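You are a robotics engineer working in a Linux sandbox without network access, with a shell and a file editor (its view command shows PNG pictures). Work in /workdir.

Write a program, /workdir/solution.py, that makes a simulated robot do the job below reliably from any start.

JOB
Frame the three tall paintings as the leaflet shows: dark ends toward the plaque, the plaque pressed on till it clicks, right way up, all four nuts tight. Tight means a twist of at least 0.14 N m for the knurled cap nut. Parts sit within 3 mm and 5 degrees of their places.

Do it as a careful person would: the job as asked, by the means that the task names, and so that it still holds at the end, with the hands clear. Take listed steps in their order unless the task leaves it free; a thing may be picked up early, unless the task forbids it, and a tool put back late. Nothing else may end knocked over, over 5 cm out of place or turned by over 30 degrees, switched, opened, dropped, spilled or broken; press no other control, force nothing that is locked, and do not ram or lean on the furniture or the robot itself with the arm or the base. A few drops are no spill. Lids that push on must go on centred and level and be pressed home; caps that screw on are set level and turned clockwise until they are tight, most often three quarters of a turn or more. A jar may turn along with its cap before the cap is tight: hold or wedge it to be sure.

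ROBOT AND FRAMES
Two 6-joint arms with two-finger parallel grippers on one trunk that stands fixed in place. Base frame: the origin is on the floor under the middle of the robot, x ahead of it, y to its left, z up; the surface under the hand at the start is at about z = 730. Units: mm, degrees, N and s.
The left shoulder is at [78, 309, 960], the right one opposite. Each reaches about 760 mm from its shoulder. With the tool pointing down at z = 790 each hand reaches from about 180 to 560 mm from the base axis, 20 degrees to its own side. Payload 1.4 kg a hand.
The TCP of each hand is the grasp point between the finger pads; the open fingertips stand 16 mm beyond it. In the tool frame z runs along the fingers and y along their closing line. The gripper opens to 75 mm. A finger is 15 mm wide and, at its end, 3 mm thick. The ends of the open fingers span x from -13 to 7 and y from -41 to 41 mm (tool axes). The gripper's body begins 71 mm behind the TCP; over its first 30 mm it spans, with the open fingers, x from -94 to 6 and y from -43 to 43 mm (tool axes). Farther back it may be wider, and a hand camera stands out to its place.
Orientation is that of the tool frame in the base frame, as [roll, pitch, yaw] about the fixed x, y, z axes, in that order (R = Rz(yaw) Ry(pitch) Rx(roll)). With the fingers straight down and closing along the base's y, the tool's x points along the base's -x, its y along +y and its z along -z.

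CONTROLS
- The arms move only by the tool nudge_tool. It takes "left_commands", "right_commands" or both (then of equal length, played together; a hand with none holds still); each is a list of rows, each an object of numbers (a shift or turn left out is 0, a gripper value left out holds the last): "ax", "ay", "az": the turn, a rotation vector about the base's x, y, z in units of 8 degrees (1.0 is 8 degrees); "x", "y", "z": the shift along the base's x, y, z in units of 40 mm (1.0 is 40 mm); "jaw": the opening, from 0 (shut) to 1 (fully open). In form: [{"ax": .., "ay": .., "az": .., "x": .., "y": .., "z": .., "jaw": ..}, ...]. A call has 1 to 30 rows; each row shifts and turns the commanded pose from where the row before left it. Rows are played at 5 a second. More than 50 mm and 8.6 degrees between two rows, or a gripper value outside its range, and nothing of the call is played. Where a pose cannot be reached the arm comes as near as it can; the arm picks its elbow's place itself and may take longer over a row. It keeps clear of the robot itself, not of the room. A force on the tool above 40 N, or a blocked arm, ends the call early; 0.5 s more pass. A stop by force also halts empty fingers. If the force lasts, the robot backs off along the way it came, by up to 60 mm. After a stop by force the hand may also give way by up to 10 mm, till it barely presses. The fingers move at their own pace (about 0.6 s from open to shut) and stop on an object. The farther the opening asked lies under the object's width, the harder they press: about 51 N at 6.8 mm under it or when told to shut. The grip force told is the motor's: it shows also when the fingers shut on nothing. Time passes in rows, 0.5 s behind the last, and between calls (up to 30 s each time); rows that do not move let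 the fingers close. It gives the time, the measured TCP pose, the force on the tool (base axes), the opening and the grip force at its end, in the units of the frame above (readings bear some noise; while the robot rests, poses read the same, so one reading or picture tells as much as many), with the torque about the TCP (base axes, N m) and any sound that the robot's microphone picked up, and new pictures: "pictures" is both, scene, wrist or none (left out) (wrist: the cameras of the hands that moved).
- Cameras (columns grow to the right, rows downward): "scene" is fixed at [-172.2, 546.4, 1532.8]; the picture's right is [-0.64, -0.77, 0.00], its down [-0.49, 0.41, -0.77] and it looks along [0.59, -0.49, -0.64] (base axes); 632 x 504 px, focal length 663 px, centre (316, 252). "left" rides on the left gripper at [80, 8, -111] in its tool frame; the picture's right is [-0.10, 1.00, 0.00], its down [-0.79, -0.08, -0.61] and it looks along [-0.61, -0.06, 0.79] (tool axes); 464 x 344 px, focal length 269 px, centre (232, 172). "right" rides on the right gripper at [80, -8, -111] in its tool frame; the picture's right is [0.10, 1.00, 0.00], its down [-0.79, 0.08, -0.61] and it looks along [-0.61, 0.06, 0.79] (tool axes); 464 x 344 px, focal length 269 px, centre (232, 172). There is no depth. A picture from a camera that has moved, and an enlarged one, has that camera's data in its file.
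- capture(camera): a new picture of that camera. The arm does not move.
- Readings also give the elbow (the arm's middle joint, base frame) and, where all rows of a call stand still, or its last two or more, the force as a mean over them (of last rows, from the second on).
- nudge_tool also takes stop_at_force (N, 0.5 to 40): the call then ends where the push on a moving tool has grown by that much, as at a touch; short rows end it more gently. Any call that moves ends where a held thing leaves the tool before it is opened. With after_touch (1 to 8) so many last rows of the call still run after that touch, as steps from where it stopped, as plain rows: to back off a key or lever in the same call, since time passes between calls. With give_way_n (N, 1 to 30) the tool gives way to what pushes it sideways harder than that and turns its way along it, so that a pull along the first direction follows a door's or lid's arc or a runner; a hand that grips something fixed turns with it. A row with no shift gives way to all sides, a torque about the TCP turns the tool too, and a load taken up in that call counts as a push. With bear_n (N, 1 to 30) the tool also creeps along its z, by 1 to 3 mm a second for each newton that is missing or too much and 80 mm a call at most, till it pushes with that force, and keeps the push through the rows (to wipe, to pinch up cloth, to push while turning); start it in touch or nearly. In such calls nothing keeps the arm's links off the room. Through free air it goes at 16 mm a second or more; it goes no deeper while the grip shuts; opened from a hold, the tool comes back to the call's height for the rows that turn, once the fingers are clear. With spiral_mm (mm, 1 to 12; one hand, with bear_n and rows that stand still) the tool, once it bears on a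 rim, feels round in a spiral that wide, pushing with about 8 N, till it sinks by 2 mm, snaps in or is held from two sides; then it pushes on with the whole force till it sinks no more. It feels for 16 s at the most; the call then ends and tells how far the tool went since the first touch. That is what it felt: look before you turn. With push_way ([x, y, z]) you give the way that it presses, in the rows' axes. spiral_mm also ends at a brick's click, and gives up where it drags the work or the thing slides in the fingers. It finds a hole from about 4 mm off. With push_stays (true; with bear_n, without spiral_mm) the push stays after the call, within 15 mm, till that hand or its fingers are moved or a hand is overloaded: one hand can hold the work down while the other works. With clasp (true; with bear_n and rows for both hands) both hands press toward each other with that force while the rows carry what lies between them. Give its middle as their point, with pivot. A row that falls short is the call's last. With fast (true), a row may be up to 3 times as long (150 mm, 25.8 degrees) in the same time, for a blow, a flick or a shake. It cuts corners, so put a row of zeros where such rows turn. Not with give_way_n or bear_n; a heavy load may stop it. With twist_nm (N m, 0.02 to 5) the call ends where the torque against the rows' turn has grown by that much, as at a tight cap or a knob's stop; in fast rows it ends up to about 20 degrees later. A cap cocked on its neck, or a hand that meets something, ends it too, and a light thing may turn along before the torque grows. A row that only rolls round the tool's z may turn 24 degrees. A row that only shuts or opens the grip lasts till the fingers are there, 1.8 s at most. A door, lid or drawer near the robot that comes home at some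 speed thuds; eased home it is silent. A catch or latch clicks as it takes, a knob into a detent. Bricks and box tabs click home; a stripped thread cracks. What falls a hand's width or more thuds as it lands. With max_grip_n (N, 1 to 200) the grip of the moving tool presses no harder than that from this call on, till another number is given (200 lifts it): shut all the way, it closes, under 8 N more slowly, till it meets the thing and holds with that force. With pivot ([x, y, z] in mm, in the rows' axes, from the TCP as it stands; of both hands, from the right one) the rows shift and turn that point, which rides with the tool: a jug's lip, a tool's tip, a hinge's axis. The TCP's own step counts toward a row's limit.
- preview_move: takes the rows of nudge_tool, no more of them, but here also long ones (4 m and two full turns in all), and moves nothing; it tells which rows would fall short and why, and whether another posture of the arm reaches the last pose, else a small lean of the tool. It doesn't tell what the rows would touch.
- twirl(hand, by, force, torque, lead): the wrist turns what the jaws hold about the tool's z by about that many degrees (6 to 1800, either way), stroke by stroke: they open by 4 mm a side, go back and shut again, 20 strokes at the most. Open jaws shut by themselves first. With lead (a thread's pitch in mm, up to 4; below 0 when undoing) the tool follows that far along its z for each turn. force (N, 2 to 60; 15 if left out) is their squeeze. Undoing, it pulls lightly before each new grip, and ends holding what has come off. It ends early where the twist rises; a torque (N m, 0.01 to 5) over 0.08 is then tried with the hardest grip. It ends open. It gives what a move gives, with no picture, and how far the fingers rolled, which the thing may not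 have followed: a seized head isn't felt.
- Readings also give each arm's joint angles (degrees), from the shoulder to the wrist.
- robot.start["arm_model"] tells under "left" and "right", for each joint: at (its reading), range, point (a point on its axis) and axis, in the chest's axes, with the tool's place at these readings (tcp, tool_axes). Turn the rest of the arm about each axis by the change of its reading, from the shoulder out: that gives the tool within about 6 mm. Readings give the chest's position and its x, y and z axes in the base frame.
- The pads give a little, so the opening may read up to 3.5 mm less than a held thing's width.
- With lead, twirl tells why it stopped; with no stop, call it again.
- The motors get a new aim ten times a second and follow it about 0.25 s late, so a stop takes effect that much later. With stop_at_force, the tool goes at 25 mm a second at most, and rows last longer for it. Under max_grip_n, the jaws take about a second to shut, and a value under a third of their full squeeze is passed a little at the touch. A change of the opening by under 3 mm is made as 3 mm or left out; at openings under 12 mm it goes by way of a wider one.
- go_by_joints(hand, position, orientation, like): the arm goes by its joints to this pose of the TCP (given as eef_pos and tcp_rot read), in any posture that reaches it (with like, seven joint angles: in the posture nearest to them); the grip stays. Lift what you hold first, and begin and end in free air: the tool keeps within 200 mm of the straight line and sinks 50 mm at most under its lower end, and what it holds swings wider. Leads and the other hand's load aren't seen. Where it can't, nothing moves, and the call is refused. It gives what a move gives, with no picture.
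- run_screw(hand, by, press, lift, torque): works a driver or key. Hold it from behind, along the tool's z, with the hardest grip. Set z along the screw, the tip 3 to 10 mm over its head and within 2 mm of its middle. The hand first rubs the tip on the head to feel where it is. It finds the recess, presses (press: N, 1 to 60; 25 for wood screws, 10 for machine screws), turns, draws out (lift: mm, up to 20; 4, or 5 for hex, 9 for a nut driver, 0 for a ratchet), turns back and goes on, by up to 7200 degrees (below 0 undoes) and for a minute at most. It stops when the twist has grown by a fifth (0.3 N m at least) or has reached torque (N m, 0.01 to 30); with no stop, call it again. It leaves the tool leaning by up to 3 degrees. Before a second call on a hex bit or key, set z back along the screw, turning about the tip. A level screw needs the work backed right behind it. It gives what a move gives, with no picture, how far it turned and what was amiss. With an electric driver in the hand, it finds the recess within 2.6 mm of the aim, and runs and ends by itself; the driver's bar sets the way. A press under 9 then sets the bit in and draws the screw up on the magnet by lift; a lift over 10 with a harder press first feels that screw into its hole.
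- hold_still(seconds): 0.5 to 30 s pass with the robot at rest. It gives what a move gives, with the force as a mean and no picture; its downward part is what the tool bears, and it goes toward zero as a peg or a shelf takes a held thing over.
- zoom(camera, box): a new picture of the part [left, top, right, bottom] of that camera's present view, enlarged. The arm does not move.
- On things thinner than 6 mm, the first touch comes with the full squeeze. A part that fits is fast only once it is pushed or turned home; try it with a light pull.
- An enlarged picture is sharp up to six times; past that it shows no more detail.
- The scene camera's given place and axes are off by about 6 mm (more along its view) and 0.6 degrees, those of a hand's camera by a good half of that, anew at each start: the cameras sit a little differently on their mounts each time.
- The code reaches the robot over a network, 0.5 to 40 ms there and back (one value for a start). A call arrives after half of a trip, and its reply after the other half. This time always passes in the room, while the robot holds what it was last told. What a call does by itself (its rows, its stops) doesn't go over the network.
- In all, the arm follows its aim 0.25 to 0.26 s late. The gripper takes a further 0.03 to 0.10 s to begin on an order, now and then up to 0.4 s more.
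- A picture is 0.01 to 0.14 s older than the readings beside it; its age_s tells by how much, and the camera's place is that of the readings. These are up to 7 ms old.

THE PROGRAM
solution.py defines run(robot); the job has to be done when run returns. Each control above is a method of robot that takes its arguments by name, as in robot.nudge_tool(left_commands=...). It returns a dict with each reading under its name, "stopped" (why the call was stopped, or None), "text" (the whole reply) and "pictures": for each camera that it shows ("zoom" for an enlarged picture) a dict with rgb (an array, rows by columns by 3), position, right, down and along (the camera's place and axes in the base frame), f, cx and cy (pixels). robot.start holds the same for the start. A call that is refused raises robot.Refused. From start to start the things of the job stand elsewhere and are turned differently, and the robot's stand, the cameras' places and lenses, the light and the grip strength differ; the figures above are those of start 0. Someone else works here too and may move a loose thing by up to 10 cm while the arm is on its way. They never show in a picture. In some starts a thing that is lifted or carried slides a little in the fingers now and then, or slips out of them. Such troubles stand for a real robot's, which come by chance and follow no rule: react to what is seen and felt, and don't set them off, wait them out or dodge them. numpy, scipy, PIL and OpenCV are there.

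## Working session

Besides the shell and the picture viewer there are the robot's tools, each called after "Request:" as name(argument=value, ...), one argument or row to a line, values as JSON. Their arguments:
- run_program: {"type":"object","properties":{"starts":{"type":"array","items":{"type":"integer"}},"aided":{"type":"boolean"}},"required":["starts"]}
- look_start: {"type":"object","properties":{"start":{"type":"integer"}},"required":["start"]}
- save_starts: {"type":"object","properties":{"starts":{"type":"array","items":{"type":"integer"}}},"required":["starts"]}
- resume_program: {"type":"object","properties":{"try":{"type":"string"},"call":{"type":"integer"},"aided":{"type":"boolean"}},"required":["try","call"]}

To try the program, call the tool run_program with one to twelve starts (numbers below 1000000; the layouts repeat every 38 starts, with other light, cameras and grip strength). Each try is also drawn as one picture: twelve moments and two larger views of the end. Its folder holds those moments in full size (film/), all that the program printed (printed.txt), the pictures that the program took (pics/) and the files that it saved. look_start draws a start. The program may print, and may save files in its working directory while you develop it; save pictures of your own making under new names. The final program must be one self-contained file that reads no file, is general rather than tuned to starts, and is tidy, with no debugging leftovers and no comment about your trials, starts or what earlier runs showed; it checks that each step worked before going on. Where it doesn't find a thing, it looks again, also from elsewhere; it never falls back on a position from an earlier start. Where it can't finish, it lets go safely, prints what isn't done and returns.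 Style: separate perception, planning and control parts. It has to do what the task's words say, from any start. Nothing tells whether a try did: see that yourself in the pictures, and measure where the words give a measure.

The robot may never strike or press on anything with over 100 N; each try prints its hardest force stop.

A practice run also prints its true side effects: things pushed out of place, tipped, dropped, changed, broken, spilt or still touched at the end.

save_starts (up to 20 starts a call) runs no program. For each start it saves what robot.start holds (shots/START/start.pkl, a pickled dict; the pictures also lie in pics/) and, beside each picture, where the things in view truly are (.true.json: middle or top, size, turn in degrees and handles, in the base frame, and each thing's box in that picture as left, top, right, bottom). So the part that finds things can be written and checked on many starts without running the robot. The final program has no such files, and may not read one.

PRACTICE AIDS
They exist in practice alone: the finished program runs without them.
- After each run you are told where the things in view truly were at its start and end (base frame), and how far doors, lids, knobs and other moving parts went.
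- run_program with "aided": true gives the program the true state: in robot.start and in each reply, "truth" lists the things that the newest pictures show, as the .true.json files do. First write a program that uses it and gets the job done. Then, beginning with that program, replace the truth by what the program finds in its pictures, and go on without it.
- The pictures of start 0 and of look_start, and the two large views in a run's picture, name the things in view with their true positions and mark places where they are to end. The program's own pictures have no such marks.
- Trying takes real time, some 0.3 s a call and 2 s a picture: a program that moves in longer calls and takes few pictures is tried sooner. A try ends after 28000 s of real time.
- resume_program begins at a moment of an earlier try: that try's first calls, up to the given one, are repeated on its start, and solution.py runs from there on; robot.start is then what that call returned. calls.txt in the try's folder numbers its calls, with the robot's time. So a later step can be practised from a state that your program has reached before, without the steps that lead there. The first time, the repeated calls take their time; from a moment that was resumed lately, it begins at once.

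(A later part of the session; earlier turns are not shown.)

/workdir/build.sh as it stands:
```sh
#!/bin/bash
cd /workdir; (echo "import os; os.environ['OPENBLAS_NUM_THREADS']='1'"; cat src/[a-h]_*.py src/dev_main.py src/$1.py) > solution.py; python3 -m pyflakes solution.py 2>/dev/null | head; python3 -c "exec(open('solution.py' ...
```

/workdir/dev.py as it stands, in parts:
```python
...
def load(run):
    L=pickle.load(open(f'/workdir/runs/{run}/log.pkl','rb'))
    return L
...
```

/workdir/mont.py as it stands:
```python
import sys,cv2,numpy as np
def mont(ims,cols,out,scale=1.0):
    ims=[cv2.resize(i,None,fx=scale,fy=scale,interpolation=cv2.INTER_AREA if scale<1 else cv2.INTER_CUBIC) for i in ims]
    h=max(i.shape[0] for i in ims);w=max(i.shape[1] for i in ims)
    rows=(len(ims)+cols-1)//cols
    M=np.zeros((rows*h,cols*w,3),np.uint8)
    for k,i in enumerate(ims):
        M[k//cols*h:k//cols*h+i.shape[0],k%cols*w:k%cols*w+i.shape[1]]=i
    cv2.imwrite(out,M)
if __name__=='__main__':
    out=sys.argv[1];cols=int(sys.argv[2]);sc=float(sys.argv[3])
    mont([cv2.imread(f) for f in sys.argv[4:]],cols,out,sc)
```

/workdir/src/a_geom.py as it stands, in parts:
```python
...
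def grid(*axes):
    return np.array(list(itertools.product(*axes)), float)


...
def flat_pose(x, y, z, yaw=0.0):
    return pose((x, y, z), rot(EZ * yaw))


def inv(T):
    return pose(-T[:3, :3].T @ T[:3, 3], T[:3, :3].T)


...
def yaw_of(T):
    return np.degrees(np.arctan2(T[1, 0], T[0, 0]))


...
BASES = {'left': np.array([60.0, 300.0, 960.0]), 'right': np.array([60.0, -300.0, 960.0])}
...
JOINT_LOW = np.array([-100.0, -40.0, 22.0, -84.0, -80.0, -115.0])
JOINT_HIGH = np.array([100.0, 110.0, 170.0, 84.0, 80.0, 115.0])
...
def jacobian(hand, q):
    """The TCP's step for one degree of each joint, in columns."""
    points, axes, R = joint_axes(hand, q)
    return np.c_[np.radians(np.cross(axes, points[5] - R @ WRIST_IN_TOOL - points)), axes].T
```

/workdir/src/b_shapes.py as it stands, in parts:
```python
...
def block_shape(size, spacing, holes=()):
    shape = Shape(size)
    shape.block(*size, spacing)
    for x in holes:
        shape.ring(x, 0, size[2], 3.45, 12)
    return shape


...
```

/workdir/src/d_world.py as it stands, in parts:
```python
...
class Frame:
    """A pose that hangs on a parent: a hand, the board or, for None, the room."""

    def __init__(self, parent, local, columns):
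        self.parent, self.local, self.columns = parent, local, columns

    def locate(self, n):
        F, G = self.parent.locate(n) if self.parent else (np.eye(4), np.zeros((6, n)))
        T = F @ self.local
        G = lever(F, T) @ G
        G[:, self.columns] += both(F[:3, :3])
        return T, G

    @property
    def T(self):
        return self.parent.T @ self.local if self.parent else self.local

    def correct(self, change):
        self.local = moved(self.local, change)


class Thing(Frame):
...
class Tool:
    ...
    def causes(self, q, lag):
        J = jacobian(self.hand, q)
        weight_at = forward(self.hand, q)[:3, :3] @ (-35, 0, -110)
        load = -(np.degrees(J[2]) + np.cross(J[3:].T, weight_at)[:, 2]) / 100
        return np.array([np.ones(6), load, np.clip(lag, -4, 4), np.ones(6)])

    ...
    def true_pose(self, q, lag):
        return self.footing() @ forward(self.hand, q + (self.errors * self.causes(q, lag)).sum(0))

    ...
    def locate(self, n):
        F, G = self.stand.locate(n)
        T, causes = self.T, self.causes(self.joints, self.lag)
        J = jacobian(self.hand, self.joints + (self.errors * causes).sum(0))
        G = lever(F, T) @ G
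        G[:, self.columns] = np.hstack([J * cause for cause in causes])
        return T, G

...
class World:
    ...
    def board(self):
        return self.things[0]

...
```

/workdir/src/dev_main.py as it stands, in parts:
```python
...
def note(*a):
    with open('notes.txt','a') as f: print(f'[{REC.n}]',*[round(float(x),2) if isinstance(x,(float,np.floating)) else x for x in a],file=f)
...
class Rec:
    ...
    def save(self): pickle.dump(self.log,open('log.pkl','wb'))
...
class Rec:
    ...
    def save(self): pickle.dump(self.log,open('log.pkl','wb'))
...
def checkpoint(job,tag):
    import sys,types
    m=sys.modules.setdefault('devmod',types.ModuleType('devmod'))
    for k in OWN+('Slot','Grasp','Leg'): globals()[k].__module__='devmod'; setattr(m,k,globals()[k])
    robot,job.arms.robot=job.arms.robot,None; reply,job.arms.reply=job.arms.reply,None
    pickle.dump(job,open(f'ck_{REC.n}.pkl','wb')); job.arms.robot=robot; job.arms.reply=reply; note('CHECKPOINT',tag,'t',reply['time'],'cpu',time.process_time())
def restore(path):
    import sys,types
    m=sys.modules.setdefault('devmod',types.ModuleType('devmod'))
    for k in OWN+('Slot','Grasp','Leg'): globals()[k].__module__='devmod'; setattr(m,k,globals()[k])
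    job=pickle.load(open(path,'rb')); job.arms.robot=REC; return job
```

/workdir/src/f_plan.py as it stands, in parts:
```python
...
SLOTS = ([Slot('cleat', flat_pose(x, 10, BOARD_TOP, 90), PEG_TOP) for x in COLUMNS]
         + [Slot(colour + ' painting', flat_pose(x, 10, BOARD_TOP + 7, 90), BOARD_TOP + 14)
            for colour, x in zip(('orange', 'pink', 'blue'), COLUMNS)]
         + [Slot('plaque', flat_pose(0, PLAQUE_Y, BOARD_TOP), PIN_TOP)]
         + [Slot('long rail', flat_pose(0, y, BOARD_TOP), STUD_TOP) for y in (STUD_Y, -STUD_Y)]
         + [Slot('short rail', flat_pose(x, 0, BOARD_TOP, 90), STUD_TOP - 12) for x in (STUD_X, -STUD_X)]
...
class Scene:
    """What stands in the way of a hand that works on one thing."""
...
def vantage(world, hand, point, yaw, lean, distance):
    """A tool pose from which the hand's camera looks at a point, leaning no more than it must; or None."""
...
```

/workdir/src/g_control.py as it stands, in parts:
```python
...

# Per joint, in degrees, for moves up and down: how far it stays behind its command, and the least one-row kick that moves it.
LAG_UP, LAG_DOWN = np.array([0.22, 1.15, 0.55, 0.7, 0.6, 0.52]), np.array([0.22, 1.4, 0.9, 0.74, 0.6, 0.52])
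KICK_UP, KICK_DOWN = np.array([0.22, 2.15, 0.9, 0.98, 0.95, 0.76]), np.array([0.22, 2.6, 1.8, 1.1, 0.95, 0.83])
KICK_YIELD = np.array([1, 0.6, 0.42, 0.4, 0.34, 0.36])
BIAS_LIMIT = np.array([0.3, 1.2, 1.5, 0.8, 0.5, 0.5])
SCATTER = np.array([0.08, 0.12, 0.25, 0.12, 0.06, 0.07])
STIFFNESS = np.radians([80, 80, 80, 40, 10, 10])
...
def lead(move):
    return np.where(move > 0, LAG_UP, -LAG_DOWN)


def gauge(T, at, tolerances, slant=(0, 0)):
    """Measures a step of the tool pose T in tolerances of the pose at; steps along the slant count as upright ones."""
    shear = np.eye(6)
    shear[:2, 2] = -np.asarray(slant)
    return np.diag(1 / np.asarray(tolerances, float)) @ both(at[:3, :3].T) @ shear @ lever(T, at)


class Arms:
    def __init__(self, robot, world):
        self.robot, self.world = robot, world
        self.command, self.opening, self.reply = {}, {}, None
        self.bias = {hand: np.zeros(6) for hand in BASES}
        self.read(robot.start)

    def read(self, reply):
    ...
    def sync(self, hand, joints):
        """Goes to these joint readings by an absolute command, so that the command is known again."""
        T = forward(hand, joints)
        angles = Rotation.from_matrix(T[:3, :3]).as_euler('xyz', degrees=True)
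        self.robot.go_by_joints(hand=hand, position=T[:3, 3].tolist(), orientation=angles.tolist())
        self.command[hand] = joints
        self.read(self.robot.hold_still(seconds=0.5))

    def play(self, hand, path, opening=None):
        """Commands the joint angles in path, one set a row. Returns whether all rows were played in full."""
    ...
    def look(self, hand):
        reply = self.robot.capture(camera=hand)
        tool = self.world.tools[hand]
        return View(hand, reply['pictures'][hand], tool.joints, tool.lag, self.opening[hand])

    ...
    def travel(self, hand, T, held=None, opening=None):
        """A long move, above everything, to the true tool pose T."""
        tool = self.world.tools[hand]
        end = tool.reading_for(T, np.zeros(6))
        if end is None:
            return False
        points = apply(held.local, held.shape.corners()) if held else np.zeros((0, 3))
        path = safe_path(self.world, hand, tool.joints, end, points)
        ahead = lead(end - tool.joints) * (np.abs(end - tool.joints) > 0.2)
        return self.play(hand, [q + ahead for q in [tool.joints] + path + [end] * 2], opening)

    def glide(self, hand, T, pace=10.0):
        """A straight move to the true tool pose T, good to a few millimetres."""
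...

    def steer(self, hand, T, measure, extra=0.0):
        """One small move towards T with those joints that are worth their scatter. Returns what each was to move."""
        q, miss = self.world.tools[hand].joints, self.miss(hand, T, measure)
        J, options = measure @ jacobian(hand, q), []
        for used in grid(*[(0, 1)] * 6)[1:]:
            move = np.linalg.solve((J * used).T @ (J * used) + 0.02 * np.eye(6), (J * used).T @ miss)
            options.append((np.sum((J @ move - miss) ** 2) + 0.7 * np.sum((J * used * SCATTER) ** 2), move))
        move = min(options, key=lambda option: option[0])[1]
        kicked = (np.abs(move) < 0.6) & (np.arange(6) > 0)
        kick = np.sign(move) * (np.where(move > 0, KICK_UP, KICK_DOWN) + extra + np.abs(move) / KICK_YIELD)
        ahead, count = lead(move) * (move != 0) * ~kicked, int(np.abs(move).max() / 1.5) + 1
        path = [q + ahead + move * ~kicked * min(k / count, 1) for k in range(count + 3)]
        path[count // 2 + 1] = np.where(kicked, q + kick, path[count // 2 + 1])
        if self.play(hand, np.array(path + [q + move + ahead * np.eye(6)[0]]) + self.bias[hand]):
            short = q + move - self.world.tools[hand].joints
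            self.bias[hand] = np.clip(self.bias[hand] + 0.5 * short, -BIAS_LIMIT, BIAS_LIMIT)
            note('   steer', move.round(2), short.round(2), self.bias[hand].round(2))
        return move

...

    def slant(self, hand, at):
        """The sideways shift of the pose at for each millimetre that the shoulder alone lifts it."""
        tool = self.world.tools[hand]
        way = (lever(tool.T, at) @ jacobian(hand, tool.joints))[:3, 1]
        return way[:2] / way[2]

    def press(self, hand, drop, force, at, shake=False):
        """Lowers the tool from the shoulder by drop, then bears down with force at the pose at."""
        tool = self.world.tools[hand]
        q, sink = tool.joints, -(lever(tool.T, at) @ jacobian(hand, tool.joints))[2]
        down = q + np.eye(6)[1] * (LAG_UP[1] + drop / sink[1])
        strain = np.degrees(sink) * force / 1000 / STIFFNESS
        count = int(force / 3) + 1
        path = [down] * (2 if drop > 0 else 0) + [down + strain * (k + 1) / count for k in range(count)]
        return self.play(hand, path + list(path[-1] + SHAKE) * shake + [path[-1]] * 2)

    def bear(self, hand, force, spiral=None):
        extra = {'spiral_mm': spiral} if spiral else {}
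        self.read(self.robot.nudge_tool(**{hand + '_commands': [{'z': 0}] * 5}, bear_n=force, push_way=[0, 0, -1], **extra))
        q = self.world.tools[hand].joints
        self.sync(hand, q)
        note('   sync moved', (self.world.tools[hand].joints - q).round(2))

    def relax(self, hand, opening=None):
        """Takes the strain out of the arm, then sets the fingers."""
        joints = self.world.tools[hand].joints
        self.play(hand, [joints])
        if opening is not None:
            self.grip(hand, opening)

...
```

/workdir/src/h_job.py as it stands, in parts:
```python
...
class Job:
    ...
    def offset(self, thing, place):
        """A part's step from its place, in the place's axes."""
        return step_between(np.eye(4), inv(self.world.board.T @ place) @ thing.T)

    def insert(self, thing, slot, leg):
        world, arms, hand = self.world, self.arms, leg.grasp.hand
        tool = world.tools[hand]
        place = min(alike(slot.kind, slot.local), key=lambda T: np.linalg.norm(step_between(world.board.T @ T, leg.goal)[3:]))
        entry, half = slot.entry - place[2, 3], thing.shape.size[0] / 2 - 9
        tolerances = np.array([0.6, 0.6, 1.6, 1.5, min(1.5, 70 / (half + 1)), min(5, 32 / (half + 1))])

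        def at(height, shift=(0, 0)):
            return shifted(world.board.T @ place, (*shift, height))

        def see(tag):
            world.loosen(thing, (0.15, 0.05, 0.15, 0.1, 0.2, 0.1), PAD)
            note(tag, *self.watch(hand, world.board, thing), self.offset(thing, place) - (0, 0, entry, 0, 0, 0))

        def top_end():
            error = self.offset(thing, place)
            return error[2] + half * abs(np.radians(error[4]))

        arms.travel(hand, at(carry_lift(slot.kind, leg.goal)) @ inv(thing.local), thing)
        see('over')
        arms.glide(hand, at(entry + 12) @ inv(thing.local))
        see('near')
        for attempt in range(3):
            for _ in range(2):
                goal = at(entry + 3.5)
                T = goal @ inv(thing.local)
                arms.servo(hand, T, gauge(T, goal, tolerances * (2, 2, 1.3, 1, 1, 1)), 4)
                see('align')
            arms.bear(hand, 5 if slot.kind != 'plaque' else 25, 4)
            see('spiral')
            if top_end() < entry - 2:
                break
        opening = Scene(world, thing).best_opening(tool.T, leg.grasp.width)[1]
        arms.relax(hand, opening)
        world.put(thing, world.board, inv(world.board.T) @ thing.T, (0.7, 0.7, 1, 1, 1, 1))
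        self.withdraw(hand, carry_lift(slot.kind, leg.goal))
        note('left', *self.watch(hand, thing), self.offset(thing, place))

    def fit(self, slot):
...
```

```bash
cd /workdir; d=$(ls -d runs/* | tail -1); echo $d; grep -v steer $d/notes.txt | cut -c1-330; grep steer $d/notes.txt | head -24
```

```text
runs/017_start12
[275] ===== plaque right False 2.38 30.0
[277] hover 0.8
[280] down 16 0.77 True
[282] down 0 0.77 True
[285] grip -0.9 [ 0.88 -0.   -0.35  0.   -0.72 -0.  ]
[287] lifted 0.79 [ 0.81 -0.04 -0.11  0.1  -0.88 -0.06]
[289] over 0.75 0.63 [ 1.63  2.17 49.08  0.18 -0.17 -0.44]
[291] near 0.75 0.62 [ 2.85 -2.22  9.23 -0.61 -0.63 -0.4 ]
[296] align 0.74 0.66 [-0.28  1.14  6.05 -0.01 -0.2  -0.15]
[301] align 0.74 0.66 [ 0.01  0.9   5.45 -0.09 -0.5  -0.08]
[302] !! nudge_tool None ['the right tool went since the first touch: [0.2, -0.4, 0.6]']
[304]    sync moved [-0.04 -0.08 -0.02  0.02  0.29 -0.06]
[305] spiral 0.78 0.66 [-1.05  3.56 -2.57  1.07  1.97  0.11]
[307] align 0.68 0.62 [-0.49 -0.24  4.28  0.76  0.41 -0.09]
[308] align 0.67 0.63 [-0.5  -0.29  4.29  0.77  0.21 -0.05]
[309] !! nudge_tool None ['the right tool went since the first touch: [0.2, 0.5, -0.2]']
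[311]    sync moved [-0.07 -0.06 -0.13  0.22  0.31  0.18]
[312] spiral 0.72 0.71 [-2.1   3.59 -3.16  1.05  0.74  0.69]
[318] left 0.56 [-1.78  1.04  4.25  0.6   0.83  0.41]
[318] CHECKPOINT plaque t 420.7 cpu 2.12
[318] ===== long rail left True 0.56 32.0
[322] hover 0.71
[325] down 16 0.76 True
[327] down 0 0.77 True
[330] grip -1.0 [-1.82 -0.   -0.83  0.   -1.7  -0.  ]
[332] lifted 0.87 [-1.79 -0.13 -0.64  0.03 -1.56  0.12]
[334] over 0.75 0.85 [ 3.81 -1.19 18.8   0.02 -0.18  0.63]
[336] near 0.76 0.85 [-0.02 -3.76 14.98 -0.39  0.34  0.51]
[341] align 0.8 0.81 [ 0.31  1.49  0.51  1.52 -0.25 -0.02]
[346] align 0.77 0.83 [-0.17  0.79  3.58  1.15 -0.09  0.04]
[347] !! nudge_tool None ['the left tool went since the first touch: [0.0, -0.2, -0.1]']
[349]    sync moved [ 0.08 -0.12 -0.09  0.24  0.13 -0.08]
[350] spiral 0.79 0.84 [-2.92 -1.61 -0.59 -0.64  0.31 -0.02]
[353] align 0.75 0.85 [-0.35  0.03  4.22 -0.52  0.2  -0.04]
[354] align 0.75 0.84 [-0.38  0.13  4.11 -0.45  0.13 -0.04]
[355] !! nudge_tool None ['the left tool went since the first touch: [0.6, 0.0, -0.8]']
[357]    sync moved [ 0.05 -0.17 -0.02  0.23 -0.23 -0.05]
[358] spiral 0.73 0.7 [ -1.74   0.71 -33.18   0.56   1.24  -0.35]
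[364] left 0.76 [-1.55 -0.08  0.44  0.79  0.89  0.06]
[364] CHECKPOINT long rail t 513.5 cpu 3.87
[364] ===== long rail left True 0.4 32.0
[366] hover 0.75
[369] down 16 0.78 True
[373] down 0 0.8 True
[376] grip -1.0 [-1.28  0.   -1.44 -0.   -1.29 -0.  ]
[378] lifted 0.79 [-1.23  0.01 -0.99  0.09 -0.94 -0.05]
[380] over 0.85 0.77 [ 3.11  1.61 16.85  0.73 -0.15  0.35]
[382] near 0.85 0.81 [ 1.33 -0.72 11.93  0.23 -0.3   0.27]
[387] align 0.84 0.81 [-1.    0.78  4.64  0.86 -0.1  -0.1 ]
[389] align 0.88 0.8 [ 0.12 -0.1   2.72  0.77 -0.33 -0.18]
[390] !! nudge_tool None ['the left tool went since the first touch: [1.0, -0.1, -1.7]']
[392]    sync moved [-0.02 -0.12 -0.06  0.18 -0.   -0.08]
[393] spiral 0.76 0.82 [-6.35 -3.28 -3.09  0.86  0.78  0.15]
[397] align 0.86 0.84 [-0.22 -0.04  3.04  1.11 -0.6   0.05]
[402] align 0.81 0.85 [-1.18 -0.71  5.49  0.93 -0.55 -0.02]
[403] !! nudge_tool None ['the left tool went since the first touch: [0.1, -0.4, -0.3]']
[405]    sync moved [ 0.09 -0.04 -0.13  0.21  0.21 -0.09]
[406] spiral 0.78 0.83 [-6.04 -3.05 -3.86 -0.51  0.42  0.16]
[412] left 0.27 [-5.97 -3.43 30.44 -0.47  0.44  0.27]
[412] CHECKPOINT long rail t 603.8 cpu 5.23
[412] Traceback (most recent call last):
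  File "solution.py", line 1625, in run
    job.fit(slot); checkpoint(job,slot.kind)
    ~~~~~~~^^^^^^
  File "solution.py", line 1545, in fit
    note('=====', slot.kind, leg.grasp.hand, final, leg.cost, leg.grasp.opening)
                             ^^^^^^^^^
AttributeError: 'NoneType' object has no attribute 'grasp'

[280]    steer [-0.26  1.02  0.   -0.89  0.21 -0.22] [-0.13  0.07  0.05  0.25 -0.02  0.24] [-0.06  0.04  0.03  0.13 -0.01  0.12]
[282]    steer [-0.29  2.69  0.   -1.73  0.    0.19] [-0.25 -0.04  0.02  0.04  0.08  0.16] [-0.19  0.02  0.04  0.14  0.03  0.2 ]
[292]    steer [ 0.    1.13  0.   -1.57  0.66  0.46] [ 0.02 -0.19 -0.01 -0.16  0.3  -0.08] [-0.18 -0.08  0.03  0.06  0.18  0.16]
[293]    steer [ 0.   -0.3   0.    0.    0.2  -0.41] [ 0.2   0.2   0.03 -0.2   0.17 -0.1 ] [-0.08  0.02  0.04 -0.03  0.26  0.11]
[294]    steer [ 0.38  0.31  0.   -0.33  0.    0.  ] [ 0.17 -0.29  0.05 -0.19 -0.01 -0.01] [ 0.01 -0.12  0.07 -0.13  0.25  0.11]
[295]    steer [ 0.31 -0.36  0.    0.    0.   -0.16] [ 0.15  0.43 -0.1   0.05 -0.    0.02] [ 0.08  0.09  0.02 -0.1   0.25  0.12]
[297]    steer [0.   0.37 0.   0.   0.   0.  ] [ 0.02 -0.32  0.1  -0.04  0.03 -0.03] [ 0.09 -0.07  0.07 -0.12  0.27  0.1 ]
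[298]    steer [ 0.   -0.26  0.    0.   -0.15  0.  ] [ 0.06  0.59 -0.05  0.02 -0.12 -0.03] [ 0.12  0.23  0.04 -0.11  0.2   0.09]
[299]    steer [0.   0.58 0.   0.   0.   0.  ] [-0.03 -0.62 -0.01 -0.05  0.04  0.09] [ 0.11 -0.08  0.04 -0.14  0.23  0.13]
[300]    steer [ 0.  -0.7  0.   0.   0.   0. ] [-0.03  0.25 -0.02  0.11 -0.01 -0.04] [ 0.09  0.05  0.03 -0.08  0.22  0.11]
[306]    steer [ 0.81 -1.4   0.    1.99 -1.55 -1.05] [ 0.04  0.13 -0.08 -0.02 -0.39 -0.08] [ 0.11  0.11 -0.01 -0.09  0.03  0.07]
[315]    steer [ 0.   -1.25  0.    1.04  0.    0.  ] [-0.07  0.2  -0.07  0.16  0.03  0.01] [ 0.07  0.21 -0.05 -0.01  0.04  0.08]
[316]    steer [ 0.   -1.29  0.    1.25 -0.08  0.  ] [-0.    0.2   0.08 -0.01 -0.1  -0.07] [ 0.07  0.31 -0.   -0.02 -0.    0.04]
[325]    steer [ 0.    1.14  0.   -0.91 -0.08  0.  ] [-0.04 -0.11  0.06  0.08 -0.07  0.04] [-0.02 -0.06  0.03  0.04 -0.03  0.02]
[327]    steer [ 0.    3.03  0.   -2.18 -0.12  0.  ] [ 0.01  0.11 -0.13 -0.12  0.03 -0.01] [-0.02 -0.   -0.03 -0.02 -0.02  0.01]
[337]    steer [ 0.    1.32  0.   -0.37 -0.77 -0.42] [-0.01 -0.46  0.29 -0.33 -0.48 -0.29] [-0.02 -0.23  0.11 -0.19 -0.26 -0.14]
[338]    steer [ 0.   -0.35  0.   -0.2  -0.48 -0.3 ] [-0.11 -0.32  1.18 -0.56  0.09  0.02] [-0.07 -0.39  0.7  -0.47 -0.22 -0.12]
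[339]    steer [ 0.    0.26  0.    0.37 -0.23 -0.08] [-0.   -0.24  0.12 -0.13  0.11 -0.  ] [-0.07 -0.52  0.76 -0.54 -0.16 -0.12]
[340]    steer [ 0.   -0.19  0.    0.    0.17  0.  ] [ 0.01 -0.17 -0.38  0.22  0.19  0.  ] [-0.07 -0.6   0.57 -0.43 -0.07 -0.12]
[342]    steer [ 0.   -0.37  0.    0.    0.3   0.  ] [ 0.04 -0.28 -0.08  0.03 -0.06 -0.04] [-0.05 -0.74  0.53 -0.41 -0.1  -0.15]
[343]    steer [ 0.   -0.38  0.    0.    0.    0.  ] [ 0.   -0.42  0.19 -0.09 -0.08 -0.01] [-0.04 -0.95  0.62 -0.46 -0.14 -0.15]
[344]    steer [ 0.   -0.32  0.    0.   -0.07  0.  ] [-0.1   0.07 -0.13  0.1  -0.04  0.07] [-0.1  -0.92  0.56 -0.41 -0.16 -0.11]
[345]    steer [ 0.    0.    0.    0.   -0.37  0.  ] [ 0.06  0.07 -0.26  0.09 -0.08 -0.05] [-0.07 -0.88  0.43 -0.36 -0.19 -0.14]
[351]    steer [ 0.   -0.56  0.    1.06  0.08  0.  ] [-0.02  0.63 -1.12  0.61  0.07  0.06] [-0.08 -0.57 -0.13 -0.06 -0.16 -0.11]
```

View /workdir/runs/017_start12/film.png

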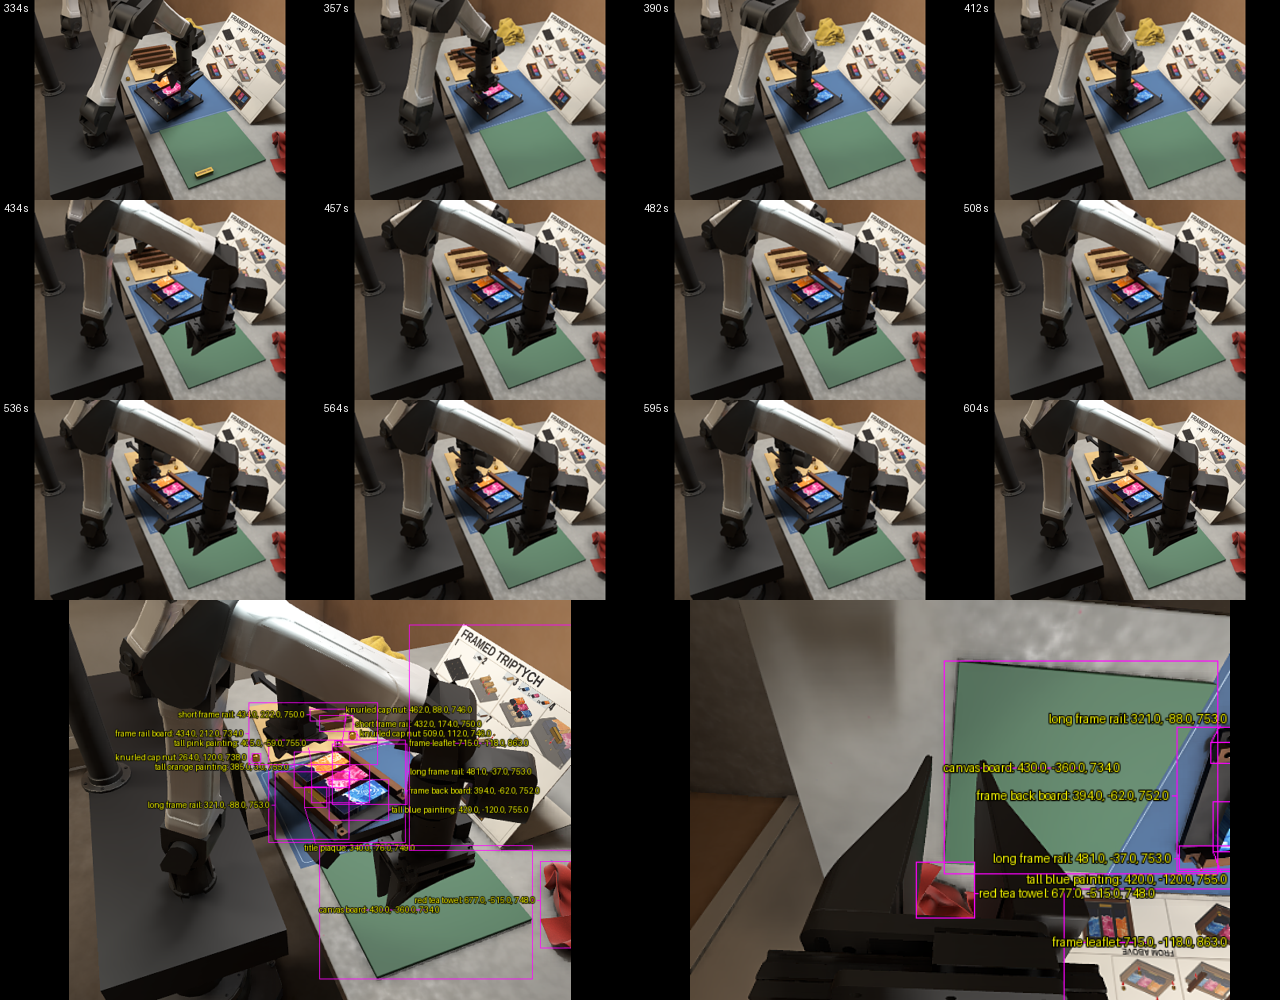

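```bash
cd /workdir
python3 - <<'E'
s=open('src/g_control.py').read()
a=s.index("    def steer(self");b=s.index("    def slant(self")
s=s[:a]+'''    def steer(self, hand, T, measure):
        """One small move towards T with those joints that are worth their scatter."""
        tool = self.world.tools[hand]
        q, before, miss = tool.joints, tool.angles, self.miss(hand, T, measure)
        J, options = measure @ jacobian(hand, q), []
        for used in grid(*[(0, 1)] * 6)[1:]:
            move = np.linalg.solve((J * used).T @ (J * used) + 0.02 * np.eye(6), (J * used).T @ miss)
            options.append((np.sum((J @ move - miss) ** 2) + 0.7 * np.sum((J * used * SCATTER) ** 2), move))
        move = min(options, key=lambda option: option[0])[1]
        kicked = (np.abs(move) < 0.6) & (np.arange(6) > 0)
        way = kicked.astype(int), (move < 0).astype(int), np.arange(6)
        ahead, count = np.sign(move) * self.leads[hand][way], int(np.abs(move).max() / 1.5) + 1
        path = [q + (ahead + move * min(k / count, 1)) * ~kicked for k in range(count + 3)]
        path[count // 2 + 1] = np.where(kicked, q + ahead + move / KICK_YIELD, path[count // 2 + 1])
        if self.play(hand, path + [q + move + ahead * np.eye(6)[0]]):
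            short = (move - tool.angles + before) * np.sign(move)
            learnt = self.leads[hand][way] + 0.4 * short / np.where(kicked, KICK_YIELD, 1)
            self.leads[hand][way] = np.clip(learnt, 0.5 * LEADS[way], 1.6 * LEADS[way])
            note('   steer', move.round(2), (move - tool.angles + before).round(2))

    def servo(self, hand, T, measure, tries=6):
        """Steers until the readings put the tool within the tolerances of T. Returns whether they do."""
        for _ in range(tries):
            if np.linalg.norm(self.miss(hand, T, measure)) < 1:
                return True
            self.steer(hand, T, measure)
        return np.linalg.norm(self.miss(hand, T, measure)) < 1

'''+s[b:]
a=s.index("# Per joint, in degrees");b=s.index("KICK_YIELD =")
s=s[:a]+'''# Per joint, in degrees: how far the command must lead to move it, when held or as a one-row kick; upward and downward.
LEADS = np.array([[(0.25, 1.15, 0.55, 0.7, 0.6, 0.52), (0.25, 1.4, 0.9, 0.74, 0.6, 0.52)],
                  [(0.25, 2.0, 0.9, 0.98, 0.95, 0.76), (0.25, 2.5, 1.8, 1.1, 0.95, 0.83)]])
'''+s[b:]
s=s.replace("BIAS_LIMIT = np.array([0.3, 1.2, 1.5, 0.8, 0.5, 0.5])\n","")
s=s.replace("SCATTER = np.array([0.08, 0.12, 0.25, 0.12, 0.06, 0.07])","SCATTER = np.array([0.1, 0.25, 0.35, 0.13, 0.09, 0.08])")
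s=s.replace("np.where(move > 0, LAG_UP, -LAG_DOWN)","np.where(move > 0, LEADS[0, 0], -LEADS[0, 1]) * (np.abs(move) > 0.2)")
s=s.replace("lead(end - tool.joints) * (np.abs(end - tool.joints) > 0.2)","lead(end - tool.joints)")
s=s.replace("self.bias = {hand: np.zeros(6) for hand in BASES}","self.leads = {hand: LEADS.copy() for hand in BASES}")
s=s.replace("LAG_UP[1]","self.leads[hand][0, 0, 1]")
s=s.replace("""        return self.play(hand, [q + ahead for q in [tool.joints] + path + [end] * 2], opening)
""","""        if not self.play(hand, [q + ahead for q in [tool.joints] + path], opening):
            return False
        self.sync(hand, np.clip(end + ahead, JOINT_LOW, JOINT_HIGH))
        return True
""")
a=s.index("    def bear(self");b=s.index("    def relax(self")
s=s[:a]+s[b:]
open('src/g_control.py','w').write(s)

s=open('src/d_world.py').read()
s=s.replace("""    @property
    def T(self):
        return self.true_pose(self.joints, self.lag)
""","""    @property
    def angles(self):
        return self.joints + (self.errors * self.causes(self.joints, self.lag)).sum(0)

    @property
    def T(self):
        return self.true_pose(self.joints, self.lag)
""").replace("J = jacobian(self.hand, self.joints + (self.errors * causes).sum(0))","J = jacobian(self.hand, self.angles)")
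open('src/d_world.py','w').write(s)

s=open('src/h_job.py').read()
a=s.index("        for attempt in range(3):");b=s.index("        opening = Scene(world, thing).best_opening")
s=s[:a]+"""        for attempt in range(8):
            slant = arms.slant(hand, at(entry))
            for k in range(4):
                goal = at(entry + 4, 4 * slant)
                T = goal @ inv(thing.local)
                measure = gauge(T, goal, tolerances, slant)
                if k and np.linalg.norm(arms.miss(hand, T, measure)) < 1.3:
                    break
                arms.servo(hand, T, measure, 4)
                see('align')
            arms.press(hand, self.offset(thing, place)[2] - entry + 2, 2, at(entry))
            see('land')
            if top_end() > entry - 2:
                arms.press(hand, 1, 3, at(entry), shake=True)
                see('shake')
            if top_end() < entry - 2:
                break
        if slot.kind == 'nut':
            return
        arms.glide(hand, at(0) @ inv(thing.local), pace=5)
        see('sunk')
        for force in (3,) if slot.kind != 'plaque' else (8, 14, 20, 26):
            arms.press(hand, 1, force, thing.T, shake=force < 5)
            see(f'home{force}')
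"""+s[b:]
s=s.replace("np.array([0.6, 0.6, 1.6, 1.5,","np.array([0.6, 0.6, 2.2, 1.5,")
open('src/h_job.py','w').write(s)
E
cat > src/exp12.py <<'E'
def run(robot):
    global REC
    s,c=(12,273) if abs(robot.start['time']-334.4)<3 else (34,294)
    REC=Rec(robot,c)
    try:
        job=restore(f'/workdir/runs/012_start{s}/ck_{c}.pkl');W=job.world
        job.arms.leads={h:LEADS.copy() for h in BASES}
        W.fixtures={k:(block_shape(sh.size,1000),T) for k,(sh,T) in W.fixtures.items()}
        p=[t for t in W.things if t.kind=='plaque'][0]
        if abs(yaw_of(p.T))>90:p.local=p.local@flat_pose(0,0,0,180)
        job.arms.sync(job.active,W.tools[job.active].joints)
        for slot in SLOTS[6:11]:
            job.fit(slot); checkpoint(job,slot.kind)
        job.arms.travel(job.active,vantage(job.world,job.active,job.world.board.T[:3,3],-30,0,280)); job.arms.look(job.active)
    except Exception: note(traceback.format_exc())
    REC.save()
E
./build.sh exp12
```

```text
(no output)
```

Request:
resume_program(
  try="012_start12",
  call=273,
)

```text
start 12: the program ran to its end; ended at 1372 s after 595 calls; force stops 0; side effects: none; picture: runs/018_start12/film.png
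truly, at the start (base frame, mm): frame back board middle [449.0, -76.0, 752.0], turned -86.0 degrees; mounting cleat middle [352.0, -268.0, 745.0], turned -90.0 degrees; tall orange painting middle [500.0, -360.0, 746.0], turned -90.0 degrees; mounting cleat middle [352.0, -334.0, 745.0], turned -90.0 degrees; tall pink painting middle [500.0, -442.0, 746.0], turned -90.0 degrees; mounting cleat middle [352.0, -400.0, 745.0], turned -90.0 degrees; tall blue painting middle [500.0, -278.0, 746.0], turned -90.0 degrees; long frame rail middle [440.0, 317.0, 750.0], turned -3.0 degrees; short frame rail middle [434.0, 222.0, 750.0], turned -3.0 degrees; long frame rail middle [437.0, 269.0, 750.0], turned -3.0 degrees; short frame rail middle [432.0, 174.0, 750.0], turned -3.0 degrees; title plaque middle [352.0, -458.0, 745.0], turned 0.0 degrees; knurled cap nut middle [264.0, 120.0, 738.0], turned -90.0 degrees; knurled cap nut middle [394.0, 130.0, 746.0], turned -66.0 degrees; knurled cap nut middle [466.0, 82.0, 746.0], turned 172.0 degrees; knurled cap nut middle [509.0, 112.0, 746.0], turned -93.0 degrees
truly, at the end (base frame, mm): frame back board middle [306.0, -105.0, 752.0], turned -51.0 degrees; tall orange painting middle [273.0, -49.0, 755.0], turned -51.0 degrees; tall pink painting middle [313.0, -99.0, 755.0], turned -51.0 degrees; tall blue painting middle [354.0, -149.0, 755.0], turned -50.0 degrees; long frame rail middle [237.0, -163.0, 753.0], turned -51.0 degrees; short frame rail middle [370.0, 43.0, 769.0], turned 16.0 degrees; long frame rail middle [392.0, -32.0, 752.0], turned -39.0 degrees; short frame rail middle [448.0, -26.0, 739.0], turned -26.0 degrees; title plaque middle [255.0, -147.0, 748.0], turned -50.0 degrees; knurled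 cap nut middle [264.0, 120.0, 738.0], turned -90.0 degrees; knurled cap nut middle [394.0, 130.0, 746.0], turned -66.0 degrees; knurled cap nut middle [462.0, 88.0, 746.0], turned 166.0 degrees; knurled cap nut middle [509.0, 112.0, 746.0], turned -93.0 degrees; frame rail board middle [434.0, 212.0, 734.0], turned -93.0 degrees; canvas board middle [428.0, -377.0, 734.0], turned -86.0 degrees; frame leaflet middle [715.0, -118.0, 863.0], turned -89.0 degrees
```

```bash
cd /workdir; d=$(ls -d runs/* | tail -1); echo $d; grep -v steer $d/notes.txt | cut -c1-230
```

```text
runs/018_start12
[275] ===== plaque right False 2.38 30.0
[279] hover 0.79
[282] down 16 0.81 True
[284] down 0 0.78 True
[287] grip -0.9 [-0.34  0.   -0.47  0.   -0.87 -0.  ]
[289] lifted 0.8 [-0.32 -0.06 -0.17  0.11 -0.98 -0.1 ]
[293] over 0.77 0.65 [ 1.83  0.31 47.71  0.11 -0.4  -0.2 ]
[295] near 0.72 0.57 [ 2.7  -3.2   8.93 -0.53 -0.74 -0.22]
[300] align 0.79 0.7 [-1.16  1.27  2.1   0.32  0.03  1.  ]
[302] align 0.77 0.7 [-0.11  2.29  3.78  0.53 -0.43  0.19]
[304] land 0.74 0.63 [ 0.96 -1.33 -3.57 -0.5  -0.72  0.23]
[306] sunk 0.69 0.71 [ 0.51 -0.19 -7.43 -0.03 -0.61  0.12]
[308] home8 0.71 0.7 [ 0.77 -0.27 -7.83 -0.03 -0.76  0.2 ]
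[310] home14 0.69 0.7 [ 0.77 -0.08 -7.97 -0.15 -0.86  0.19]
[311] !! nudge_tool None ['heard: snap']
[312] home20 0.72 0.76 [ 1.11 -0.08 -9.23 -0.21 -1.18  0.28]
[314] home26 0.35 0.75 [  2.26  -2.19 -11.78  -0.69  -1.54   0.13]
[320] left 0.8 [ 0.29 -0.41 -1.64 -0.93 -1.63  0.09]
[320] CHECKPOINT plaque t 390.2 cpu 2.09
[320] ===== long rail left True 0.56 32.0
[327] hover 0.72
[330] down 16 0.76 True
[332] down 0 0.77 True
[335] grip -1.0 [-0.56 -0.   -0.35  0.   -0.98  0.  ]
[337] lifted 0.85 [-0.71 -0.11 -0.15 -0.   -0.8   0.12]
[341] over 0.78 0.85 [ 3.54 -2.28 17.94  0.12 -0.33  0.7 ]
[343] near 0.81 0.86 [ 2.54 -1.73 12.71  0.25 -0.24  0.48]
[348] align 0.75 0.8 [ 1.44  0.68  0.83  1.01 -0.18 -0.08]
[353] align 0.74 0.83 [-1.77 -0.26  3.29  1.04  0.58 -0.16]
[358] align 0.74 0.83 [-0.77 -0.33  1.86  1.08  0.42 -0.1 ]
[363] align 0.76 0.85 [-0.68 -1.02  4.46  0.85  0.24  0.1 ]
[365] land 0.77 0.81 [ 1.06  0.31 -1.99  1.27 -0.31  0.11]
[367] shake 0.79 0.75 [ 0.94  0.53 -9.09  1.54 -0.16  0.15]
[369] sunk 0.78 0.58 [  1.92  -0.05 -25.22   0.89   0.18   0.09]
[371] home3 0.77 0.63 [  1.94   0.03 -25.61   0.86   0.43  -0.04]
[377] left 0.63 [ 2.43 -0.38  8.98  0.71  0.96  0.32]
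[377] CHECKPOINT long rail t 462.8 cpu 4.0
[377] ===== long rail left True 0.4 32.0
[381] hover 0.78
[384] down 16 0.81 True
[386] down 0 0.78 True
[389] grip -1.0 [-0.63 -0.   -0.3   0.   -0.54 -0.  ]
[391] lifted 0.9 [-0.58 -0.09 -0.17  0.06 -0.41  0.1 ]
[395] over 0.73 0.86 [ 3.83  0.78 15.86  0.42 -0.94  0.27]
[397] near 0.68 0.87 [ 1.12 -0.12 10.48  0.33 -0.32  0.2 ]
[401] align 0.71 0.87 [-1.31  0.41  2.88  0.64 -0.14 -0.23]
[403] align 0.73 0.87 [-1.12 -0.17  2.76  0.73 -0.15  0.01]
[405] land 0.88 0.87 [ 2.46  1.27 -1.59  0.96 -0.75  0.09]
[407] shake 0.9 0.84 [ 2.7   1.57 -3.59  0.97 -0.73  0.09]
[409] sunk 0.88 0.85 [ 2.39  1.72 -3.4   0.39 -0.36  0.08]
[411] home3 0.89 0.85 [ 2.31  1.23 -3.14  0.59 -0.21  0.03]
[417] left 0.39 [ 2.45 -0.26 30.57  0.47 -0.27  0.24]
[417] CHECKPOINT long rail t 509.7 cpu 5.22
[417] ===== short rail left False 4.67 32.0
[421] hover 0.85
[424] down 16 0.84 True
[426] down 0 0.84 True
[429] grip -1.0 [-0.82  0.   -1.01  0.   -1.08 -0.  ]
[431] lifted 0.89 [-0.9  -0.06 -1.03  0.07 -1.33  0.14]
[432] over 0.78 0.89 [-100.54 -326.75   28.58   -0.38    0.26  -19.53]
[433] near 0.79 0.89 [-100.6  -326.69   28.56   -0.35    0.28  -19.55]
[439] align 0.1 None [ -1.45 -37.81  -4.13   3.51  -1.16   0.78]
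[444] align 0.13 None [  2.44 -37.77  -3.39   3.24  -1.01   0.72]
[449] align 0.13 0.77 [  6.36 -37.77  -4.62   2.98  -1.25   0.51]
[454] align 0.14 0.8 [  8.56 -37.83  -5.86   3.5   -2.72   0.67]
[456] land 0.14 0.8 [  9.91 -37.16  -3.09   3.73  -2.29   0.5 ]
[458] shake 0.1 0.8 [  8.   -38.1   -3.02   3.67  -2.22   0.63]
[463] align 0.11 0.75 [  8.47 -37.92  -4.91   3.54  -2.14   0.72]
[468] align 0.1 0.71 [ 12.86 -39.47  -7.92   3.01  -2.48   0.34]
[473] align 0.12 0.71 [ 13.64 -39.91  -5.87   3.2   -2.86   0.33]
[478] align 0.1 0.61 [ 16.88 -42.68  -8.29   3.05  -4.07   0.4 ]
[480] land 0.12 0.68 [ 15.92 -42.52  -5.11   3.05  -3.43   0.36]
[482] shake 0.12 0.66 [ 15.7  -42.67  -6.49   2.97  -3.49   0.53]
[487] align 0.12 0.58 [ 21.7  -45.94 -11.7    2.51  -5.16   0.53]
[492] align 0.11 0.66 [ 18.41 -37.31  -9.17   4.63  -4.98   0.12]
[497] align 0.12 0.64 [ 20.41 -40.27  -9.18   4.    -4.81   0.18]
[499] !! nudge_tool None ["left hand out of reach, approached as far as the arm can: row 2 (row 2: the arm can't take that pose from this posture; short by 11.0 mm and 1.0 degrees)"]
[504] align 0.12 0.63 [ 23.82 -40.91  -9.8    3.57  -4.59   0.01]
[506] land 0.1 0.62 [ 23.59 -42.41  -7.39   3.59  -4.45   0.2 ]
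[508] shake 0.09 0.66 [ 23.17 -41.62  -6.71   3.89  -4.03   0.16]
[513] align 0.13 0.61 [ 25.38 -42.93 -10.06   3.29  -4.61   0.13]
[518] align 0.12 0.61 [ 27.14 -44.4   -9.88   3.    -4.64  -0.  ]
[523] align 0.1 0.61 [ 31.   -47.05 -14.04   2.76  -6.72   0.45]
[528] align 0.12 0.62 [ 30.16 -48.76 -12.5    2.99  -7.04   0.65]
[530] land 0.14 0.64 [ 30.27 -48.07  -8.88   3.36  -5.97   0.5 ]
[532] shake 0.14 0.66 [ 31.55 -49.49 -10.34   3.03  -6.05   0.58]
[537] align 0.08 0.67 [ 23.65 -33.86  -9.25   6.64  -5.34   0.21]
[542] align 0.09 0.67 [ 24.76 -34.08  -9.26   6.85  -5.53   0.07]
[547] align 0.08 0.65 [ 27.35 -34.69 -10.56   6.93  -6.28   0.11]
[550] !! nudge_tool None ["left hand out of reach, approached as far as the arm can: row 1 (row 1: the arm can't take that pose from this posture; short by 13.0 mm and 1.0 degrees)"]
[554] align 0.09 0.7 [ 31.23 -34.08 -11.1    7.11  -6.48  -0.18]
[556] land 0.08 0.72 [ 27.91 -35.12  -9.33   7.16  -5.77  -0.02]
[558] shake 0.07 0.61 [ 30.68 -40.68 -11.81   6.16  -7.26   0.35]
[563] align 0.09 0.6 [ 36.43 -42.85 -12.76   5.43  -7.34  -0.11]
[568] align 0.09 0.61 [ 38.35 -46.81 -15.04   4.9   -8.68   0.2 ]
[573] align 0.1 0.63 [ 40.93 -48.34 -16.1    4.71  -9.37   0.58]
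[578] align 0.12 0.64 [ 41.24 -50.61 -18.7    4.41 -10.4    1.32]
[580] land 0.1 0.67 [ 40.69 -49.72 -14.98   4.59 -10.01   1.26]
[582] shake 0.1 0.64 [ 42.43 -49.59 -15.26   4.64 -10.51   1.66]
[587] align 0.11 0.62 [ 42.32 -51.33 -19.64   4.46 -10.98   1.76]
[592] align 0.09 0.67 [ 44.86 -47.4  -16.92   5.03 -10.2    0.58]
[597] align 0.12 0.64 [ 46.93 -48.93 -19.97   4.69 -11.06   0.8 ]
[602] align 0.11 0.65 [ 44.45 -47.62 -17.16   5.07 -10.52   1.  ]
[604] land 0.12 0.62 [ 44.21 -48.39 -17.02   4.98 -10.54   1.  ]
[606] shake 0.12 0.59 [ 45.98 -49.16 -16.78   5.25 -11.79   1.83]
[611] align 0.11 0.64 [ 45.49 -46.96 -17.43   5.36 -10.81   1.08]
[616] align 0.12 0.61 [ 47.05 -47.96 -18.79   5.39 -11.55   1.27]
[621] align 0.11 0.6 [ 49.99 -46.96 -19.21   5.49 -11.74   1.02]
[626] align 0.13 0.64 [ 47.87 -48.15 -19.19   5.88 -11.68   1.04]
[628] land 0.13 0.65 [ 47.56 -47.08 -16.89   6.42 -11.27   0.96]
[630] shake 0.12 0.68 [ 48.59 -48.01 -17.69   6.73 -12.2    1.46]
[631] sunk 0.13 0.71 [ 48.49 -47.94 -17.9    6.79 -12.07   1.47]
[633] home3 0.12 0.77 [ 49.67 -47.38 -17.94   7.11 -12.25   1.5 ]
[638] left 0.79 [ 48.74 -48.45  -0.38   8.34 -12.15   2.52]
[638] CHECKPOINT short rail t 1086.8 cpu 12.48
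[638] ===== short rail left True 0.59 32.0
[642] hover 0.78
[645] down 16 0.84 True
[651] down 0 0.85 True
[654] grip -1.0 [ 0.    0.   -0.68 -0.   -1.12 -0.  ]
[656] lifted 0.9 [-0.17 -0.04 -0.67  0.05 -1.19  0.08]
[660] over 0.1 0.73 [ 0.59 -2.62 28.36 -0.23 -0.48  0.06]
[662] near 0.11 0.76 [-0.67 -0.26 11.09 -0.21 -0.3   0.01]
[667] align 0.25 0.74 [-0.62  0.71  9.95 -0.05 -0.62 -0.29]
[672] align 0.26 0.73 [-0.54  1.01 10.09 -0.3  -0.51 -0.12]
[677] align 0.24 0.77 [-0.78  0.99  9.68 -0.19 -0.66  0.03]
[682] align 0.23 0.73 [-1.04  1.57 10.18 -0.34 -0.65  0.1 ]
[684] land 0.22 0.74 [-0.84  1.66  9.19 -0.95 -0.98 -0.  ]
[686] shake 0.23 0.73 [-0.42  2.22  9.18 -1.28 -1.36 -0.04]
[691] align 0.17 0.72 [-0.88  2.07  9.23 -2.53 -0.84 -0.05]
[696] align 0.17 0.74 [-0.17  2.87  9.65 -2.68 -0.84 -0.14]
[701] align 0.18 0.72 [-0.48  2.76  9.34 -2.9  -1.08 -0.02]
[706] align 0.23 0.76 [-0.23  3.37 10.72 -1.14 -0.12 -0.25]
[708] land 0.21 0.74 [-0.35  3.33  9.98 -1.69 -0.62 -0.15]
[710] shake 0.17 0.72 [-0.29  3.25  9.07 -2.15 -1.22 -0.14]
[715] align 0.21 0.68 [-0.35  5.16  2.79 -0.18 -0.45  0.13]
[720] align 0.21 0.77 [-1.45  4.93  4.06 -0.27 -0.14  0.12]
[725] align 0.21 0.76 [-1.71  4.62  3.77 -0.2  -0.24  0.01]
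[730] align 0.22 0.74 [-1.54  4.64  4.25 -0.25 -0.23  0.26]
[732] land 0.2 0.75 [-0.18  4.76  1.32 -0.3  -0.68  0.15]
[734] shake 0.14 0.75 [ 0.25  5.16  1.28 -0.56 -0.88  0.09]
[739] align 0.22 0.76 [-1.21  4.84  4.18 -0.61 -0.74  0.03]
[744] align 0.22 0.75 [-1.18  4.89  4.48 -0.63 -0.63  0.01]
[749] align 0.22 0.72 [-1.26  4.79  4.83 -0.64 -0.74  0.18]
[754] align 0.21 0.71 [-1.2   4.91  4.77 -0.65 -0.8   0.06]
[756] land 0.22 0.8 [-0.26  5.02  0.9  -1.16 -1.37  0.09]
[758] shake 0.2 0.74 [-0.22  4.97  0.88 -1.29 -1.69  0.17]
[763] align 0.22 0.68 [-2.17  4.64  6.02 -1.59 -0.46  0.02]
[768] align 0.22 0.67 [-2.34  4.57  5.85 -1.66 -0.49  0.11]
[773] align 0.22 0.67 [-1.85  4.76  6.22 -1.62 -0.5   0.13]
[778] align 0.21 0.72 [ 0.55  5.23  6.18 -1.57 -0.97 -0.23]
[780] land 0.11 0.68 [ 1.53  5.11  1.54 -1.81 -1.47 -0.19]
[782] shake 0.2 0.75 [ 1.59  5.24  1.37 -1.95 -1.65 -0.26]
[787] align 0.22 0.7 [-0.43  5.05  5.57 -2.03 -0.92  0.16]
[792] align 0.17 0.68 [-1.25  4.5   5.16 -2.   -1.08  0.18]
[797] align 0.17 0.69 [-1.08  4.66  5.61 -1.94 -1.14  0.08]
[802] align 0.17 0.68 [-1.29  4.64  5.6  -2.   -1.13  0.01]
[804] land 0.15 0.76 [ 0.14  4.79  1.29 -2.27 -1.53 -0.05]
[806] shake 0.15 0.7 [-0.02  4.68  0.89 -2.39 -1.84 -0.08]
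[811] align 0.19 0.74 [-1.69  4.68  5.78 -2.73 -0.7   0.04]
[816] align 0.18 0.71 [-1.85  4.53  5.46 -2.77 -0.78  0.06]
[821] align 0.17 0.7 [-1.77  4.6   5.67 -2.72 -0.89  0.09]
[826] align 0.17 0.69 [-1.86  4.56  5.84 -2.74 -0.88  0.13]
[828] land 0.2 0.71 [-0.59  4.93  1.81 -2.95 -1.27 -0.05]
[830] shake 0.17 0.7 [-0.75  4.76  1.43 -3.11 -1.49 -0.07]
[835] align 0.2 0.7 [-0.66  5.37  3.73 -0.97 -0.19 -0.2 ]
[840] align 0.13 0.75 [-1.21  4.72  3.64 -0.98 -0.27  0.06]
[845] align 0.24 0.71 [-1.38  4.56  3.63 -1.   -0.36  0.06]
[850] align 0.2 0.69 [-1.74  4.33  3.37 -0.88 -0.49  0.05]
[852] land 0.16 0.7 [-0.64  4.6   1.66 -0.99 -0.85  0.07]
[854] shake 0.23 0.74 [-0.48  4.76  1.58 -0.9  -1.17  0.09]
[856] sunk 0.22 0.71 [-0.28  5.19  1.67  0.7  -0.48 -0.12]
[858] home3 0.22 0.65 [-0.04  5.49  1.38  0.67 -0.85 -0.15]
[864] left 0.44 [ 0.91  5.93 23.39  0.45 -1.3  -0.3 ]
[864] CHECKPOINT short rail t 1366.8 cpu 19.52
```

```bash
cd /workdir; cat > pv.py <<'E'
import sys,pickle,cv2,numpy as np
from mont import mont
run=sys.argv[1];L=pickle.load(open(f'/workdir/runs/{run}/log.pkl','rb'));ims=[]
for a in sys.argv[2:]:
    n=int(a)
    while not L[n][2].get('pictures'):n+=1
    for c,p in L[n][2]['pictures'].items():
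        im=cv2.imdecode(np.frombuffer(p['png'],np.uint8),1)[...,::-1].copy();im=(255*(im/255.)**.75).astype(np.uint8);cv2.putText(im,str(n),(5,18),0,.6,(0,255,255),2);ims.append(im)
mont(ims,min(3,len(ims)),'/workdir/v/a.png',1.0 if len(ims)>2 else 1.5)
E
python3 pv.py 018_start12 363 369 377 405 409 417
```

```text
(no output)
```

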